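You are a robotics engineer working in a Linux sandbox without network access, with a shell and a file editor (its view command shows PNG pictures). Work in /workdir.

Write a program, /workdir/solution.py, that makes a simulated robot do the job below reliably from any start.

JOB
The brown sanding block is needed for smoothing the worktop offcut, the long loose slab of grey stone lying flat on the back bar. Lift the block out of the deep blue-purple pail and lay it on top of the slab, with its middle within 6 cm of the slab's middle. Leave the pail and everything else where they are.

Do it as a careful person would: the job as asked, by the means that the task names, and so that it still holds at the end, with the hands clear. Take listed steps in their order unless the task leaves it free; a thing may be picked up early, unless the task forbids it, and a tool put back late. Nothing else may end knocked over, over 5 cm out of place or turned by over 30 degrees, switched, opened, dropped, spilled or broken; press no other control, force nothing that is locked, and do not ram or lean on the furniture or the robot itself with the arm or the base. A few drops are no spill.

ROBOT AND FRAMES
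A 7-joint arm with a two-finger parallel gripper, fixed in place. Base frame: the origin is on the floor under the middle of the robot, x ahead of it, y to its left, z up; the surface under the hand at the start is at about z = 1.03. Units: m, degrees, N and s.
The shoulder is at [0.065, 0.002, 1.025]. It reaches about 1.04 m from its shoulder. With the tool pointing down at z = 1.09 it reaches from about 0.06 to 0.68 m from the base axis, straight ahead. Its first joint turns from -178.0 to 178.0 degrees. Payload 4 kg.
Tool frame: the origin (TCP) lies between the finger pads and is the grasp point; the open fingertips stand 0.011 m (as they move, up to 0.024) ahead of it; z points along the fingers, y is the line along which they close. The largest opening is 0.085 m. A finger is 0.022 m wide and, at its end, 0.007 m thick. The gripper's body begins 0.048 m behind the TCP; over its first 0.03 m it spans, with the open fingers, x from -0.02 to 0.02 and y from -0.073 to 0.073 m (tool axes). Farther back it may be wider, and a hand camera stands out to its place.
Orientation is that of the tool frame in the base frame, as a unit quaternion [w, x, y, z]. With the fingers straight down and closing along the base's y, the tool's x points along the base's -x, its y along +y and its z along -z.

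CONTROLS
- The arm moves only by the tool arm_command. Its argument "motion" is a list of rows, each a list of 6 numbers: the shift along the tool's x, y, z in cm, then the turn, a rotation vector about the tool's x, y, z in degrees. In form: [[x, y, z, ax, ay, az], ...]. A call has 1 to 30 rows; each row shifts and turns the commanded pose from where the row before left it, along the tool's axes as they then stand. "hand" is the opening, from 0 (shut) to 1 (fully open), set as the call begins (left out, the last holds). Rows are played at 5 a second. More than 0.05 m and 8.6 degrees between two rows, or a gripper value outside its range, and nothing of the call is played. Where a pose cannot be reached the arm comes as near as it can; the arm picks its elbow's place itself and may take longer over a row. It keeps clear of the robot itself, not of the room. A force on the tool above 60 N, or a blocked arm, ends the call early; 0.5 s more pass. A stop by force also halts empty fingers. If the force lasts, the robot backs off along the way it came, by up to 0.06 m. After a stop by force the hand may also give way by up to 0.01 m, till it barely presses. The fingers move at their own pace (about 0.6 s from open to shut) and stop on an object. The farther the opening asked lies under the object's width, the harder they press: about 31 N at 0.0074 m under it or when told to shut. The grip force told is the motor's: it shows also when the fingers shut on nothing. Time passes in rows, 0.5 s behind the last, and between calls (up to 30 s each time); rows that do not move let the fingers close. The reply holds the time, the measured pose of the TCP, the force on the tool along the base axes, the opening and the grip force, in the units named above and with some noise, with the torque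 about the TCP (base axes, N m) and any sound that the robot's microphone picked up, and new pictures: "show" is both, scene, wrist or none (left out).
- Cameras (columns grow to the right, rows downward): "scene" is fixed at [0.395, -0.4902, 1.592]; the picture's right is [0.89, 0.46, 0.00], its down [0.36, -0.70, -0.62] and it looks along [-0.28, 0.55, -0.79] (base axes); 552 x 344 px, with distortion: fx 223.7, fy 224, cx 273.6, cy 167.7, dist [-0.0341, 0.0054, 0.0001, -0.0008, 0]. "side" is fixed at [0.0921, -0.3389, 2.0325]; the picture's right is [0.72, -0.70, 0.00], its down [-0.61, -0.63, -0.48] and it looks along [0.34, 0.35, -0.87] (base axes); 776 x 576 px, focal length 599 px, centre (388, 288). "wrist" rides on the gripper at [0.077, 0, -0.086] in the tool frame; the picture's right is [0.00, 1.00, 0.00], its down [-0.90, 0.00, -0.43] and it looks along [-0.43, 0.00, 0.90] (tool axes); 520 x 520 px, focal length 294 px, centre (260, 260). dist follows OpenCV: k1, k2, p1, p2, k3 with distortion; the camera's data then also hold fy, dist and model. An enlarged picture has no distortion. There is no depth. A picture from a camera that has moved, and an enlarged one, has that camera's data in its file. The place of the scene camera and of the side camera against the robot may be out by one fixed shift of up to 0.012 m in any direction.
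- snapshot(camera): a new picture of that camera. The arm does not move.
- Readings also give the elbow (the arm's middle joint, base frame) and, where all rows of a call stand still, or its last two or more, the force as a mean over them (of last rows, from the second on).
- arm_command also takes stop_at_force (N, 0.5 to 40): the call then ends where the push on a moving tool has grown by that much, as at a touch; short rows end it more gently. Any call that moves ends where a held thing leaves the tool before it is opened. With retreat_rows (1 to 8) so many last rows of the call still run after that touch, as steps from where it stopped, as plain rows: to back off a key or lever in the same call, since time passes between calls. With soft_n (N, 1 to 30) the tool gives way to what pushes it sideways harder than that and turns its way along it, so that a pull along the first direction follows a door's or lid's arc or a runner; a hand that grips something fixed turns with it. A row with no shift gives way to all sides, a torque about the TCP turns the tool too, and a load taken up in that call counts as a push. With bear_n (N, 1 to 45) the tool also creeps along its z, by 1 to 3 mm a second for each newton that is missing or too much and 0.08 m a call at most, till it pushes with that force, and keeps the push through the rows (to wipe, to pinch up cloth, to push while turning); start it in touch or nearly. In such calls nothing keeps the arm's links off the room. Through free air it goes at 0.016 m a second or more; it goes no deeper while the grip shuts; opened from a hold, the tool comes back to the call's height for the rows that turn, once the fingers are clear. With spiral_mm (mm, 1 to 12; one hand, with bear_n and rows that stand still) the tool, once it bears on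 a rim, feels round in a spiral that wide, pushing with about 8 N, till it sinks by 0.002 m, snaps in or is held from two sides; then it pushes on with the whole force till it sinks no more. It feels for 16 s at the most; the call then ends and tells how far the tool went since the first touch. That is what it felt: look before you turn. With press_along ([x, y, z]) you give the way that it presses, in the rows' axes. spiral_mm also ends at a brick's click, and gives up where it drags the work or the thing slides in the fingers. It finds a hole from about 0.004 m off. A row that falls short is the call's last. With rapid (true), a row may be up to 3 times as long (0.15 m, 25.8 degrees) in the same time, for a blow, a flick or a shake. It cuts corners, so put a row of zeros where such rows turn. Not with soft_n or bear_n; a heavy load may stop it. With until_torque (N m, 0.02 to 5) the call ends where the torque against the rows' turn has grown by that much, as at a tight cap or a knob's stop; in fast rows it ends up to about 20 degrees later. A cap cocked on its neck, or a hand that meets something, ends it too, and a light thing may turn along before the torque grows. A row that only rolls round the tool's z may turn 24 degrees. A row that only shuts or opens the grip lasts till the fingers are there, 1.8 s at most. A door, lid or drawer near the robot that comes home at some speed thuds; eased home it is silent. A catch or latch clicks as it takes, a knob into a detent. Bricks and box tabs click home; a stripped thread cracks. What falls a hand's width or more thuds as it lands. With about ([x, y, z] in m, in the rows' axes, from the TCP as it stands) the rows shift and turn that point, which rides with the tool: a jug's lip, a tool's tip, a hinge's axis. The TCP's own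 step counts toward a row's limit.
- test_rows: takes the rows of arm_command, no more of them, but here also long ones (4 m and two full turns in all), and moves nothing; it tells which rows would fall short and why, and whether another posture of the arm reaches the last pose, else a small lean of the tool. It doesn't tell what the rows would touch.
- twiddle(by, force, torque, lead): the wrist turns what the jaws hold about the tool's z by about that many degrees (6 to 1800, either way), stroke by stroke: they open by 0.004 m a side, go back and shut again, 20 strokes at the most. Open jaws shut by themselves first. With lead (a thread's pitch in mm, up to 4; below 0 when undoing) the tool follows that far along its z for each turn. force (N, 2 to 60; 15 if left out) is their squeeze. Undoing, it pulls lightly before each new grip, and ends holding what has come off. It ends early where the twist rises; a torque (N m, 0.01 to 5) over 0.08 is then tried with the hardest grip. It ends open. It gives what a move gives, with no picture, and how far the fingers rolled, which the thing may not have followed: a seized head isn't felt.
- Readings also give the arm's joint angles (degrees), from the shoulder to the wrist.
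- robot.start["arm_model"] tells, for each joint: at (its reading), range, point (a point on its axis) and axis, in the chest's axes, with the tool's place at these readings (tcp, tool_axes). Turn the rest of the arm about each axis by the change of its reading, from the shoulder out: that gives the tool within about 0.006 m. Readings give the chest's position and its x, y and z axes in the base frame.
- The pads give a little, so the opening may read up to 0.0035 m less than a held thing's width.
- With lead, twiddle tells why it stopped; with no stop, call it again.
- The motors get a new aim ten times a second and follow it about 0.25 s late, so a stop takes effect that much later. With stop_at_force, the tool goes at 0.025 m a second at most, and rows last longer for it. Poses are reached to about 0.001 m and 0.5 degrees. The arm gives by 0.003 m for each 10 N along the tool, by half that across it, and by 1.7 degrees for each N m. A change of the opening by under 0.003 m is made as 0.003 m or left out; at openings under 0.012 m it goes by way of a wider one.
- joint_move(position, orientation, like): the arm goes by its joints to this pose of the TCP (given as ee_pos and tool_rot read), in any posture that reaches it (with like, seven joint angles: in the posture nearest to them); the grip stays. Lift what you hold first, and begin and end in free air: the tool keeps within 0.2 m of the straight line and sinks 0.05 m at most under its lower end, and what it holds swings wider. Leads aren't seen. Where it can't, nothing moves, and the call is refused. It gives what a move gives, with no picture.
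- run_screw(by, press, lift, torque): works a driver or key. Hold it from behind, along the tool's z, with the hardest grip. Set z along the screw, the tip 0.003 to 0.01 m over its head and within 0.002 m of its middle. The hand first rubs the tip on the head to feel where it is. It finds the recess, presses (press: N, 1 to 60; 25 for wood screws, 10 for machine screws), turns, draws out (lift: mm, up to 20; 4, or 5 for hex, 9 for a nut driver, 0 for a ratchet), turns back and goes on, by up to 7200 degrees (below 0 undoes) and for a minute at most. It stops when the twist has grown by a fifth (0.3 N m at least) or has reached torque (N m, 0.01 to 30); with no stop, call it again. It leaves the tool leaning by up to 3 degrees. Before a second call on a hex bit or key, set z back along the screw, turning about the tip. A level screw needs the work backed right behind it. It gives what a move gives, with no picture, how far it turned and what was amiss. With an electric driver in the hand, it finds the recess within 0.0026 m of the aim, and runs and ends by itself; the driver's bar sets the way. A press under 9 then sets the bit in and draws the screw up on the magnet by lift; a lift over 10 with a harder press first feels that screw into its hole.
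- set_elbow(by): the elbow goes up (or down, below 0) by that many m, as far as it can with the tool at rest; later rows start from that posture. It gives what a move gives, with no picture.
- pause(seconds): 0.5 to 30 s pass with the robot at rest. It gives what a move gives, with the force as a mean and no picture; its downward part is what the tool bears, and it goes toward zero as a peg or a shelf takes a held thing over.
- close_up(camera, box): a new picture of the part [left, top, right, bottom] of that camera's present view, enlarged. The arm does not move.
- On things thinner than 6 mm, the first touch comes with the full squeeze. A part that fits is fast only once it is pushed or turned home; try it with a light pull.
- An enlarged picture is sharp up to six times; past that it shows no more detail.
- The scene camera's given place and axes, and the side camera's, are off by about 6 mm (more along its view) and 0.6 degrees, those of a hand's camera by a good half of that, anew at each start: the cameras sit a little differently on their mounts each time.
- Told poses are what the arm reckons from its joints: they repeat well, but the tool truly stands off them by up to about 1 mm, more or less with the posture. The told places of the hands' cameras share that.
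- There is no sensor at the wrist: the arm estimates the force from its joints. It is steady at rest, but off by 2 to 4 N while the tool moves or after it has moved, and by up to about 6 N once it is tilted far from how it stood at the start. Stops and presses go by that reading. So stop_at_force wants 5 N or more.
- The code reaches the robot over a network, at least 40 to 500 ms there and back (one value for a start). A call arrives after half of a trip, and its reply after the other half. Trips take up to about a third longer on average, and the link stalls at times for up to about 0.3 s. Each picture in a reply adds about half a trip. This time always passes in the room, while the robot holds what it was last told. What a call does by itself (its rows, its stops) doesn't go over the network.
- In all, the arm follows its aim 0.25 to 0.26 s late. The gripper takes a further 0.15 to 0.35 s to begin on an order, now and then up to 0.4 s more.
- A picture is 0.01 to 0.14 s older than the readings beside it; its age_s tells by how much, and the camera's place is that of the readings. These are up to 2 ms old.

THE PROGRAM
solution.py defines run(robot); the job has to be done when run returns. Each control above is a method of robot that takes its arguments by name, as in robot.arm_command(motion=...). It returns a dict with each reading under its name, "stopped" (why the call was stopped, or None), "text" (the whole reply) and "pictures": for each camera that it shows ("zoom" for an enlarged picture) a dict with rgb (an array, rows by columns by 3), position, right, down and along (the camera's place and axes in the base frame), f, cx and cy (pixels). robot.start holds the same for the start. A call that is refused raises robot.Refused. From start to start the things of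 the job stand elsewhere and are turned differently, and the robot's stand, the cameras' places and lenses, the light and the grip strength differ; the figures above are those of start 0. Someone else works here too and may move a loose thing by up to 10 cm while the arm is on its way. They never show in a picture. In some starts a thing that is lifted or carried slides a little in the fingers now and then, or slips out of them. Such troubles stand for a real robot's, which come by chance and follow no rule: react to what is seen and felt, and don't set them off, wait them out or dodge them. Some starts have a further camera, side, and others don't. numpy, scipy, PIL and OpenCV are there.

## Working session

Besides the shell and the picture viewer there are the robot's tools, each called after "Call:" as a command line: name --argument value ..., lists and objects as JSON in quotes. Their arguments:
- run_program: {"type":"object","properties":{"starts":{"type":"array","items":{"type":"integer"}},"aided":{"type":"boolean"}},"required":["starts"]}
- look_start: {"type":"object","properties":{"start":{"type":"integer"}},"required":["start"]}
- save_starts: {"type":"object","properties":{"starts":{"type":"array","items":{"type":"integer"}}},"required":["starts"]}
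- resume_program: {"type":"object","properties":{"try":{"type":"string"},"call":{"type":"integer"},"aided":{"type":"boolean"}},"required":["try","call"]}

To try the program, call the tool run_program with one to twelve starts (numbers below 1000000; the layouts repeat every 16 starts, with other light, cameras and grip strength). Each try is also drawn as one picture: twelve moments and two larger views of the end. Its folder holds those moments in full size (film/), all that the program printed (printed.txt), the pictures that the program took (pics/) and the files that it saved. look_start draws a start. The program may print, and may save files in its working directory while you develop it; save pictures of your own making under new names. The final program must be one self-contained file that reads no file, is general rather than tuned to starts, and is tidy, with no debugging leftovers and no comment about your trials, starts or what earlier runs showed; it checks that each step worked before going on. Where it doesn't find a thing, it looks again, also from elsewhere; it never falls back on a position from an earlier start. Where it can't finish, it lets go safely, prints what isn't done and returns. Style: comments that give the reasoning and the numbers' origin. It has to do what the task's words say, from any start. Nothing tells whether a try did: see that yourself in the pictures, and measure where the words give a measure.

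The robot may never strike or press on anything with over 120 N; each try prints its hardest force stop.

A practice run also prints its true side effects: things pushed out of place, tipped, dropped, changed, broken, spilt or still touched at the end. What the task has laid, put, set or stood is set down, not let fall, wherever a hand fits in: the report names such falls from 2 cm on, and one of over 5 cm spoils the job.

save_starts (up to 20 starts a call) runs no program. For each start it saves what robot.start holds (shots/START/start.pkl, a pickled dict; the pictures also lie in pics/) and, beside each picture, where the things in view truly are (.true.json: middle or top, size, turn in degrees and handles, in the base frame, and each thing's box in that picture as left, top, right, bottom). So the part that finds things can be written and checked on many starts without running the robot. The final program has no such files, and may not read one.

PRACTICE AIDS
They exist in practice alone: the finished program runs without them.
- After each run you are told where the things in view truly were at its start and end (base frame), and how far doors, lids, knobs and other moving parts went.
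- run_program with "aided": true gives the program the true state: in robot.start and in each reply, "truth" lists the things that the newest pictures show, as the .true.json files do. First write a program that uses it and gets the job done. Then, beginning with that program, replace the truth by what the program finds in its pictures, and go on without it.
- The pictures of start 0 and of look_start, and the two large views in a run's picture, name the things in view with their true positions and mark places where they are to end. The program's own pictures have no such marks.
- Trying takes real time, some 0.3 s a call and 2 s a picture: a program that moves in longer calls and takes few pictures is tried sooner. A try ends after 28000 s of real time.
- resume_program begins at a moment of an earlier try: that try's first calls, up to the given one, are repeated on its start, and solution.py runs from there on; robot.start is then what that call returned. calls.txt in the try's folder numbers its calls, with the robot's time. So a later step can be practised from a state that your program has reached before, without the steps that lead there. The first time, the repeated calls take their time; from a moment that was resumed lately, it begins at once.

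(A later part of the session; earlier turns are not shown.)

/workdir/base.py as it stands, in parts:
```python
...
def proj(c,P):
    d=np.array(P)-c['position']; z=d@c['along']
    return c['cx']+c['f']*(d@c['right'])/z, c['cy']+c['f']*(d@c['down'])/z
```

Call:
run_program --starts '[0,1,2,3,5,6,7,8,9,10,11,12]' --aided true

```text
start 0: the program ran to its end; ended at 23 s after 8 calls; force stops 0; side effects: none; picture: runs/003_start0/film.png
truly, at the start (base frame, m): sanding block middle [0.459, -0.33, 1.049], turned 0.0 degrees; worktop offcut middle [0.504, 0.295, 1.04], turned 3.0 degrees; purple pail middle [0.459, -0.33, 1.12], turned 0.0 degrees; tape roll middle [0.679, -0.27, 1.056], turned 0.0 degrees
truly, at the end (base frame, m): sanding block middle [0.459, -0.33, 1.049], turned 0.0 degrees; worktop offcut middle [0.504, 0.295, 1.04], turned 3.0 degrees; purple pail middle [0.459, -0.33, 1.12], turned 0.0 degrees; tape roll middle [0.679, -0.27, 1.056], turned 0.0 degrees
9.7 None [0.3497, 0.0775, 1.4299] [17.2, -10.1, 1.4, 48.9, 0.8, 106.5, -0.3] [-2.0, 1.4, -0.5]
dict_keys(['stopped', 'text', 'taken', 'truth', 'pictures'])
13.0 None [0.2908, 0.2753, 1.4509] [27.9, -10.0, -12.2, 52.3, -8.5, 92.8, 5.5] [-0.5, 0.1, -1.3]
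16.8 None [0.3708, 0.5379, 1.3821] [66.4, 12.8, 10.4, 51.5, -5.1, 63.9, 2.4] [-0.5, 0.8, 0.4]
21.0 None [0.331, -0.127, 1.4282] [54.9, -17.9, 29.5, 50.7, 37.8, 113.5, -24.5] [-1.6, -0.6, -0.6]
23.2 None [0.4288, -0.3317, 1.3007] [89.4, -38.3, 71.8, 47.3, 44.1, 105.6, 15.0] [-1.8, 0.6, 0.5]

start 1: the program ran to its end; ended at 25 s after 8 calls; force stops 0; side effects: none; picture: runs/003_start1/film.png
truly, at the start (base frame, m): sanding block middle [0.49, -0.2, 1.049], turned 0.0 degrees; worktop offcut middle [0.501, 0.374, 1.04], turned -6.0 degrees
truly, at the end (base frame, m): sanding block middle [0.49, -0.2, 1.049], turned 0.0 degrees; worktop offcut middle [0.501, 0.374, 1.04], turned -6.0 degrees; purple pail middle [0.49, -0.2, 1.12], turned 0.0 degrees; tape roll middle [0.71, -0.14, 1.056], turned 0.0 degrees
8.6 None [0.35, 0.077, 1.4296] [15.0, -10.4, 0.9, 49.5, -0.7, 105.9, 0.5] [1.6, 1.1, 0.9]
dict_keys(['stopped', 'text', 'taken', 'truth', 'pictures'])
12.5 None [0.2921, 0.276, 1.449] [25.7, -10.1, -13.5, 52.7, -9.2, 92.5, 5.7] [-0.1, 0.1, 0.3]
18.6 None [0.3497, 0.47, 1.3972] [175.2, -15.2, 89.8, 58.4, 32.5, 71.8, -17.1] [2.1, -1.1, -0.6]
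22.5 None [0.3314, -0.1269, 1.4311] [57.4, -17.8, 29.8, 49.9, 39.8, 114.4, -24.7] [1.5, 1.3, 0.7]
25.0 None [0.4585, -0.2006, 1.3003] [87.4, -31.1, 66.7, 62.2, 36.5, 97.5, -1.4] [0.9, 2.1, 1.1]

start 2: the program ran to its end; ended at 27 s after 8 calls; force stops 0; side effects: none; picture: runs/003_start2/film.png
truly, at the start (base frame, m): sanding block middle [0.54, -0.089, 1.049], turned 0.0 degrees; worktop offcut middle [0.556, 0.549, 1.04], turned -171.0 degrees; purple pail middle [0.54, -0.089, 1.12], turned 0.0 degrees
truly, at the end (base frame, m): sanding block middle [0.54, -0.089, 1.049], turned 0.0 degrees; worktop offcut middle [0.556, 0.549, 1.04], turned -171.0 degrees; purple pail middle [0.54, -0.089, 1.12], turned 0.0 degrees; tape roll middle [0.76, -0.029, 1.056], turned 0.0 degrees
10.8 None [0.3496, 0.0778, 1.4302] [15.5, -10.2, 0.3, 49.0, 0.3, 106.3, -0.2] [0.5, -0.8, -0.5]
dict_keys(['stopped', 'text', 'taken', 'truth', 'pictures'])
14.7 None [0.2909, 0.2758, 1.4493] [39.8, -10.1, -5.3, 53.2, -4.3, 91.9, 2.9] [1.6, 0.7, 0.0]
18.4 None [0.3702, 0.5351, 1.3812] [59.3, 12.5, -0.9, 52.0, 0.7, 63.4, -0.3] [1.4, 1.1, -0.7]
23.5 None [0.3341, -0.1257, 1.4297] [44.9, -15.3, 28.7, 49.9, 31.5, 111.3, -19.8] [1.4, -0.1, 0.6]
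26.2 None [0.5102, -0.0893, 1.301] [49.4, 9.3, 84.6, 63.1, -24.2, 91.0, 27.2] [1.2, -2.1, -0.3]

start 3: the program ran to its end; ended at 25 s after 8 calls; force stops 0; side effects: none; picture: runs/003_start3/film.png
truly, at the start (base frame, m): sanding block middle [0.54, -0.163, 1.049], turned 0.0 degrees; worktop offcut middle [0.599, 0.526, 1.04], turned 3.0 degrees; purple pail middle [0.54, -0.163, 1.12], turned 0.0 degrees; tape roll middle [0.76, -0.103, 1.056], turned 0.0 degrees
truly, at the end (base frame, m): sanding block middle [0.54, -0.163, 1.049], turned 0.0 degrees; worktop offcut middle [0.599, 0.526, 1.04], turned 3.0 degrees; purple pail middle [0.54, -0.163, 1.12], turned 0.0 degrees; tape roll middle [0.76, -0.103, 1.056], turned 0.0 degrees
9.9 None [0.3501, 0.0774, 1.4301] [14.7, -10.2, -0.1, 49.1, 0.2, 106.2, 0.2] [1.8, -0.1, 1.1]
dict_keys(['stopped', 'text', 'taken', 'truth', 'pictures'])
13.5 None [0.2906, 0.2753, 1.45] [25.5, -10.5, -12.9, 53.2, -10.3, 92.1, 6.2] [1.8, 0.0, 1.6]
17.4 None [0.37, 0.5366, 1.3801] [54.3, 13.2, -8.6, 51.0, 3.7, 64.2, -1.6] [4.0, -0.4, -2.1]
21.8 None [0.3309, -0.1269, 1.4282] [36.6, -14.6, 26.8, 50.2, 26.5, 110.0, -17.6] [0.3, -1.5, -0.6]
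25.2 None [0.5102, -0.1631, 1.3007] [23.7, 14.2, 77.1, 58.6, -35.2, 96.3, 40.2] [0.2, 0.9, -0.9]

start 5: the program ran to its end; ended at 22 s after 8 calls; force stops 0; side effects: none; picture: runs/003_start5/film.png
truly, at the start (base frame, m): sanding block middle [0.49, -0.147, 1.049], turned 0.0 degrees; worktop offcut middle [0.53, 0.453, 1.04], turned 0.0 degrees; purple pail middle [0.49, -0.147, 1.12], turned 0.0 degrees
truly, at the end (base frame, m): sanding block middle [0.49, -0.147, 1.049], turned 0.0 degrees; worktop offcut middle [0.53, 0.453, 1.04], turned 0.0 degrees; purple pail middle [0.49, -0.147, 1.12], turned 0.0 degrees; tape roll middle [0.71, -0.087, 1.056], turned 0.0 degrees
9.3 None [0.3497, 0.0775, 1.4306] [11.8, -10.3, -1.1, 49.2, -1.6, 106.0, 1.2] [0.5, -1.0, 3.4]
dict_keys(['stopped', 'text', 'taken', 'truth', 'pictures'])
12.6 None [0.2913, 0.2757, 1.4501] [25.5, -10.2, -13.4, 52.6, -9.6, 92.6, 5.8] [1.7, -1.9, 2.0]
16.3 None [0.3709, 0.5376, 1.3792] [59.3, 13.0, -0.5, 51.2, -0.2, 64.0, 0.4] [0.4, -0.8, 2.9]
20.4 None [0.3302, -0.1277, 1.4258] [47.2, -16.9, 28.7, 51.2, 32.7, 111.5, -21.5] [1.5, -2.2, 2.2]
22.3 None [0.4609, -0.1485, 1.3003] [78.6, -21.0, 70.3, 66.6, 22.2, 90.7, 1.2] [0.6, -3.1, 1.6]

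start 6: the program ran to its end; ended at 26 s after 8 calls; force stops 0; side effects: none; picture: runs/003_start6/film.png
truly, at the start (base frame, m): sanding block middle [0.59, -0.064, 1.049], turned 0.0 degrees; worktop offcut middle [0.548, 0.703, 1.04], turned -175.0 degrees
truly, at the end (base frame, m): sanding block middle [0.59, -0.064, 1.049], turned 0.0 degrees; worktop offcut middle [0.548, 0.703, 1.04], turned -175.0 degrees; purple pail middle [0.59, -0.064, 1.12], turned 0.0 degrees; tape roll middle [0.81, -0.004, 1.056], turned 0.0 degrees
8.5 None [0.3499, 0.0779, 1.4302] [16.0, -10.2, 0.9, 49.0, 0.2, 106.2, 0.0] [-0.5, -0.8, -2.2]
dict_keys(['stopped', 'text', 'taken', 'truth', 'pictures'])
13.0 None [0.2921, 0.2751, 1.4499] [26.8, -10.1, -12.6, 52.6, -9.0, 92.6, 5.8] [0.5, -1.4, -2.1]
18.1 None [0.3684, 0.5365, 1.3817] [74.0, 12.4, 21.1, 52.5, -8.8, 63.8, 4.3] [1.3, 0.5, -3.2]
22.4 None [0.334, -0.1269, 1.4306] [57.7, -17.1, 31.3, 49.1, 39.0, 114.6, -24.0] [0.3, -0.1, -2.2]
25.7 None [0.5598, -0.0637, 1.3001] [121.1, -20.8, 98.9, 55.8, 28.1, 91.0, -8.4] [0.3, -0.2, -2.8]

start 7: the program ran to its end; ended at 24 s after 8 calls; force stops 0; side effects: none; picture: runs/003_start7/film.png
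truly, at the start (base frame, m): sanding block middle [0.54, -0.167, 1.049], turned 0.0 degrees; worktop offcut middle [0.607, 0.478, 1.04], turned -3.0 degrees; purple pail middle [0.54, -0.167, 1.12], turned 0.0 degrees; tape roll middle [0.76, -0.107, 1.056], turned 0.0 degrees
truly, at the end (base frame, m): sanding block middle [0.54, -0.167, 1.049], turned 0.0 degrees; worktop offcut middle [0.607, 0.478, 1.04], turned -3.0 degrees; purple pail middle [0.54, -0.167, 1.12], turned 0.0 degrees; tape roll middle [0.76, -0.107, 1.056], turned 0.0 degrees
10.9 None [0.3501, 0.077, 1.4299] [15.5, -10.3, 1.1, 49.3, -0.5, 106.0, 0.4] [-2.6, -1.2, -1.3]
dict_keys(['stopped', 'text', 'taken', 'truth', 'pictures'])
14.0 None [0.2914, 0.277, 1.4491] [44.1, -9.8, -3.3, 52.9, -2.2, 92.2, 1.4] [-1.5, -0.7, -1.0]
17.5 None [0.3707, 0.5356, 1.3817] [58.8, 12.8, -1.4, 51.3, 0.4, 64.0, 0.0] [-2.2, 0.1, -0.6]
22.2 None [0.3304, -0.1262, 1.4281] [46.3, -16.2, 27.8, 50.8, 33.2, 111.7, -21.4] [-1.9, -0.2, -0.8]
24.3 None [0.5098, -0.166, 1.2997] [98.2, -21.5, 91.8, 57.9, 21.2, 91.4, 5.5] [0.5, -0.6, -1.1]

start 8: the program ran to its end; ended at 26 s after 8 calls; force stops 0; side effects: none; picture: runs/003_start8/film.png
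truly, at the start (base frame, m): sanding block middle [0.59, -0.183, 1.049], turned 0.0 degrees; worktop offcut middle [0.59, 0.553, 1.04], turned -13.0 degrees; purple pail middle [0.59, -0.183, 1.12], turned 0.0 degrees
truly, at the end (base frame, m): sanding block middle [0.59, -0.183, 1.049], turned 0.0 degrees; worktop offcut middle [0.59, 0.553, 1.04], turned -13.0 degrees; purple pail middle [0.59, -0.183, 1.12], turned 0.0 degrees; tape roll middle [0.81, -0.123, 1.056], turned 0.0 degrees
9.9 None [0.3496, 0.078, 1.4302] [11.4, -10.3, -1.4, 49.2, -1.7, 106.0, 1.1] [1.4, -1.6, -2.1]
dict_keys(['stopped', 'text', 'taken', 'truth', 'pictures'])
13.3 None [0.2909, 0.2757, 1.4497] [25.5, -10.0, -13.8, 52.3, -9.1, 92.9, 5.7] [1.2, -1.8, -0.4]
17.4 None [0.3704, 0.5371, 1.3808] [70.0, 12.5, 15.8, 52.3, -7.3, 63.6, 3.8] [1.7, -0.7, 0.1]
22.4 None [0.3327, -0.1261, 1.4282] [56.6, -17.7, 30.0, 50.5, 38.9, 113.9, -24.7] [0.1, -0.2, -0.1]
25.4 None [0.5594, -0.1841, 1.3011] [115.6, -30.6, 92.1, 46.7, 37.8, 97.5, 1.1] [2.4, -0.7, -1.4]

start 9: the program ran to its end; ended at 23 s after 8 calls; force stops 0; side effects: none; picture: runs/003_start9/film.png
truly, at the start (base frame, m): sanding block middle [0.482, -0.23, 1.049], turned 0.0 degrees; worktop offcut middle [0.58, 0.342, 1.04], turned -5.0 degrees; purple pail middle [0.482, -0.23, 1.12], turned 0.0 degrees; tape roll middle [0.702, -0.17, 1.056], turned 0.0 degrees
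truly, at the end (base frame, m): sanding block middle [0.482, -0.23, 1.049], turned 0.0 degrees; worktop offcut middle [0.58, 0.342, 1.04], turned -5.0 degrees; purple pail middle [0.482, -0.23, 1.12], turned 0.0 degrees; tape roll middle [0.702, -0.17, 1.056], turned 0.0 degrees
9.7 None [0.3497, 0.0779, 1.4303] [15.1, -10.4, 0.4, 49.4, -0.2, 105.8, 0.2] [0.3, -0.8, -0.7]
dict_keys(['stopped', 'text', 'taken', 'truth', 'pictures'])
13.8 None [0.2916, 0.2747, 1.4495] [36.9, -9.7, -6.8, 52.3, -5.4, 92.9, 3.6] [-0.3, -0.5, 0.6]
17.0 None [0.3701, 0.5371, 1.3819] [61.6, 12.8, 2.7, 51.3, -1.4, 63.9, 0.8] [0.4, -1.4, 0.1]
21.2 None [0.3302, -0.1271, 1.4281] [47.3, -16.4, 28.5, 50.6, 33.3, 111.9, -21.4] [0.1, -0.2, -0.1]
23.2 None [0.4533, -0.2296, 1.299] [84.1, -28.8, 74.3, 60.0, 29.8, 95.7, 7.1] [1.6, 0.2, 0.7]

start 10: the program ran to its end; ended at 24 s after 8 calls; force stops 0; side effects: none; picture: runs/003_start10/film.png
truly, at the start (base frame, m): sanding block middle [0.59, -0.24, 1.049], turned 0.0 degrees; worktop offcut middle [0.63, 0.36, 1.04], turned 0.0 degrees; purple pail middle [0.59, -0.24, 1.12], turned 0.0 degrees
truly, at the end (base frame, m): sanding block middle [0.59, -0.24, 1.049], turned 0.0 degrees; worktop offcut middle [0.63, 0.36, 1.04], turned 0.0 degrees; purple pail middle [0.59, -0.24, 1.12], turned 0.0 degrees; tape roll middle [0.81, -0.18, 1.056], turned 0.0 degrees
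9.7 None [0.3501, 0.0782, 1.4294] [17.1, -10.1, 1.3, 49.1, 0.7, 106.3, -0.3] [0.8, -0.5, -0.2]
dict_keys(['stopped', 'text', 'taken', 'truth', 'pictures'])
13.0 None [0.2909, 0.2764, 1.4498] [27.8, -10.3, -12.1, 53.1, -8.8, 92.0, 5.6] [1.8, -1.5, 0.0]
17.6 None [0.3707, 0.5368, 1.3791] [75.7, 12.9, 24.5, 52.4, -11.0, 64.2, 5.8] [0.5, 0.5, -1.0]
21.8 None [0.3306, -0.1283, 1.4305] [56.3, -17.2, 30.6, 49.3, 38.6, 114.7, -23.9] [0.0, -0.1, 0.3]
24.2 None [0.5614, -0.2396, 1.3006] [116.2, -35.0, 90.9, 39.7, 42.9, 100.7, 7.3] [0.0, 0.2, 0.0]

start 11: the program ran to its end; ended at 23 s after 8 calls; force stops 0; side effects: none; picture: runs/003_start11/film.png
truly, at the start (base frame, m): sanding block middle [0.489, -0.28, 1.049], turned 0.0 degrees; worktop offcut middle [0.502, 0.321, 1.04], turned -3.0 degrees
truly, at the end (base frame, m): sanding block middle [0.489, -0.28, 1.049], turned 0.0 degrees; worktop offcut middle [0.502, 0.321, 1.04], turned -3.0 degrees; purple pail middle [0.489, -0.28, 1.12], turned 0.0 degrees; tape roll middle [0.709, -0.22, 1.056], turned 0.0 degrees
8.9 None [0.3498, 0.0771, 1.4303] [14.0, -10.0, -0.1, 48.7, -0.5, 106.6, 0.6] [-3.8, 0.5, 2.5]
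dict_keys(['stopped', 'text', 'taken', 'truth', 'pictures'])
12.3 None [0.2917, 0.2767, 1.4501] [24.8, -10.1, -14.2, 52.6, -9.4, 92.4, 5.7] [-5.3, -2.2, 1.2]
16.9 None [0.3696, 0.5374, 1.3806] [77.5, 13.0, 27.5, 52.2, -12.7, 64.5, 6.7] [-5.6, -4.1, 0.9]
21.1 None [0.3297, -0.1275, 1.4285] [54.3, -17.6, 29.3, 50.5, 37.8, 113.7, -24.2] [-4.2, 2.4, 4.1]
23.1 None [0.4593, -0.2801, 1.3003] [91.7, -35.1, 74.1, 51.9, 39.8, 101.5, 9.1] [-5.5, 0.8, 4.1]

start 12: the program ran to its end; ended at 23 s after 8 calls; force stops 0; side effects: none; picture: runs/003_start12/film.png
truly, at the start (base frame, m): sanding block middle [0.59, -0.072, 1.049], turned 0.0 degrees; worktop offcut middle [0.682, 0.508, 1.04], turned 1.0 degrees; purple pail middle [0.59, -0.072, 1.12], turned 0.0 degrees
truly, at the end (base frame, m): sanding block middle [0.59, -0.072, 1.049], turned 0.0 degrees; worktop offcut middle [0.682, 0.508, 1.04], turned 1.0 degrees; purple pail middle [0.59, -0.072, 1.12], turned 0.0 degrees; tape roll middle [0.81, -0.012, 1.056], turned 0.0 degrees
8.9 None [0.3497, 0.0777, 1.4299] [15.2, -10.0, 0.4, 48.8, 0.0, 106.5, 0.2] [-0.7, -0.1, -2.1]
dict_keys(['stopped', 'text', 'taken', 'truth', 'pictures'])
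12.6 None [0.2916, 0.2749, 1.4502] [41.8, -10.1, -4.1, 53.0, -3.4, 92.1, 2.4] [-0.5, -1.9, -0.5]
15.2 None [0.3699, 0.5372, 1.3812] [57.8, 12.8, -3.3, 51.7, 1.5, 63.4, -0.7] [-0.4, -2.8, -2.7]
20.1 None [0.3334, -0.1256, 1.4284] [43.1, -15.4, 27.7, 50.5, 30.8, 110.8, -19.9] [-1.5, -0.9, -2.8]
23.0 None [0.5585, -0.0718, 1.3016] [31.2, 15.1, 67.5, 55.4, -28.9, 92.6, 24.3] [-0.9, -2.5, -0.6]
```

```bash
cd /workdir; ls runs/003_start0 runs/003_start0/pics; cat > mm.py <<'E'
import sys,glob,cv2,numpy as np
def mont(files,out,cols,size=None,gamma=1.0):
    ims=[]
    for f in files:
        im=cv2.imread(f) if isinstance(f,str) else f
        if size: im=cv2.resize(im,size,interpolation=cv2.INTER_AREA)
        if gamma!=1: im=(255*(im/255.)**gamma).astype(np.uint8)
        ims.append(im)
    while len(ims)%cols: ims.append(ims[0]*0)
    cv2.imwrite(out,np.vstack([np.hstack(ims[i:i+cols]) for i in range(0,len(ims),cols)]))
E
python3 -c "
from mm import *
fs=[]
for n in (0,6,10,12): fs+=sorted(glob.glob(f'runs/003_start{n}/pics/*wrist.png'))[1:]
mont(fs,'my/a.png',5,(400,400))"
```

```text
runs/003_start0:
calls.txt
film
film.png
pics
printed.txt
solution.py
truth.json

runs/003_start0/pics:
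000_scene.json
000_scene.png
000_side.json
000_side.png
000_wrist.json
000_wrist.png
004_wrist.json
004_wrist.png
006_wrist.json
006_wrist.png
007_wrist.json
007_wrist.png
009_wrist.json
009_wrist.png
010_wrist.json
010_wrist.png
```

View /workdir/my/a.png

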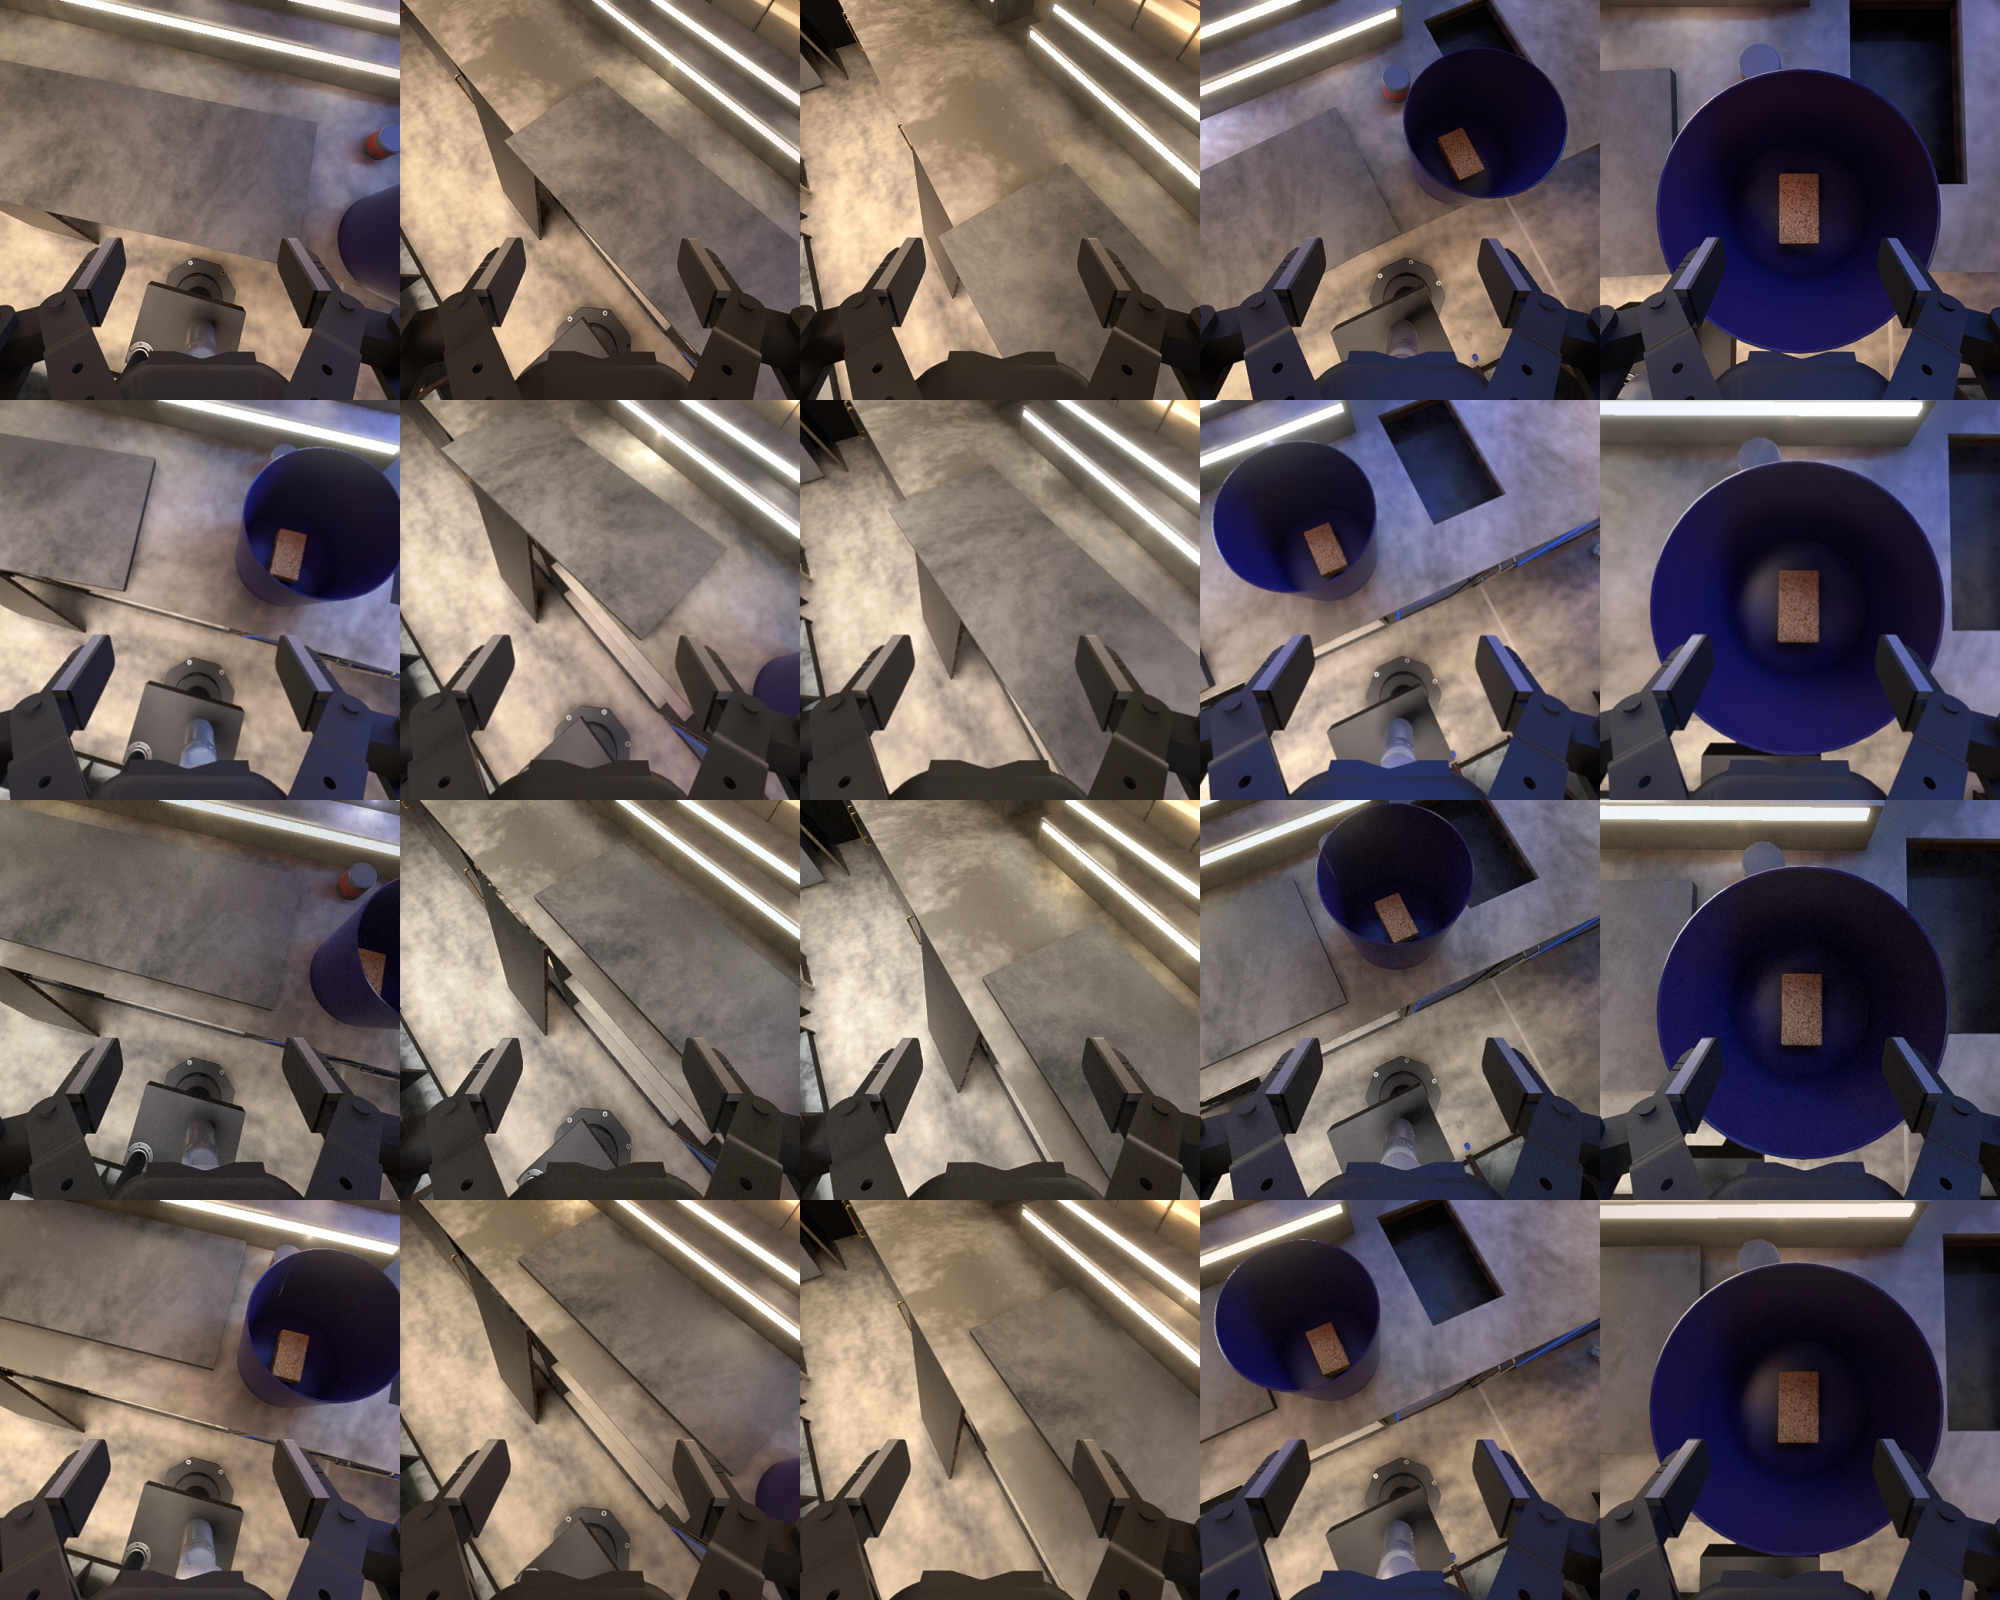

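```bash
cd /workdir; cat > data.py <<'E'
import json,glob,cv2,numpy as np
def load(f):
    f=f[:-4] if f.endswith('.png') else f
    c={k:(np.array(v) if isinstance(v,list) else v) for k,v in json.load(open(f+'.json')).items()}
    c['rgb']=cv2.imread(f+'.png')[:,:,::-1].copy(); return c
def wrist(d): return [load(f) for f in sorted(glob.glob(d+'/pics/*wrist.png'))]
def truth(d): return json.load(open(d+'/truth.json'))
E
python3 - <<'E'
from data import *; from base import *; from mm import mont
ims=[]
for n,i in ((6,5),(6,4),(10,1),(2,0)):
    d=f'runs/003_start{n}'; c=wrist(d)[i]; T=truth(d); p=T['purple pail']['centre']
    im=cv2.resize((255*(c['rgb'][:,:,::-1]/255.)**0.6).astype(np.uint8),None,fx=1.8,fy=1.8)
    a=np.radians(np.arange(0,360,6))
    for r,z,col in ((0.125,1.21,(0,255,0)),(0.12,1.03,(0,255,255)),(0.11,1.03,(0,0,255))):
        u,v=proj(c,np.c_[p[0]+r*np.cos(a),p[1]+r*np.sin(a),z+0*a])
        for x,y in zip(u,v): cv2.circle(im,(int(x*1.8),int(y*1.8)),1,col,-1)
    ims.append(im)
mont(ims,'my/a.png',2)
E
```

```text
(no output)
```

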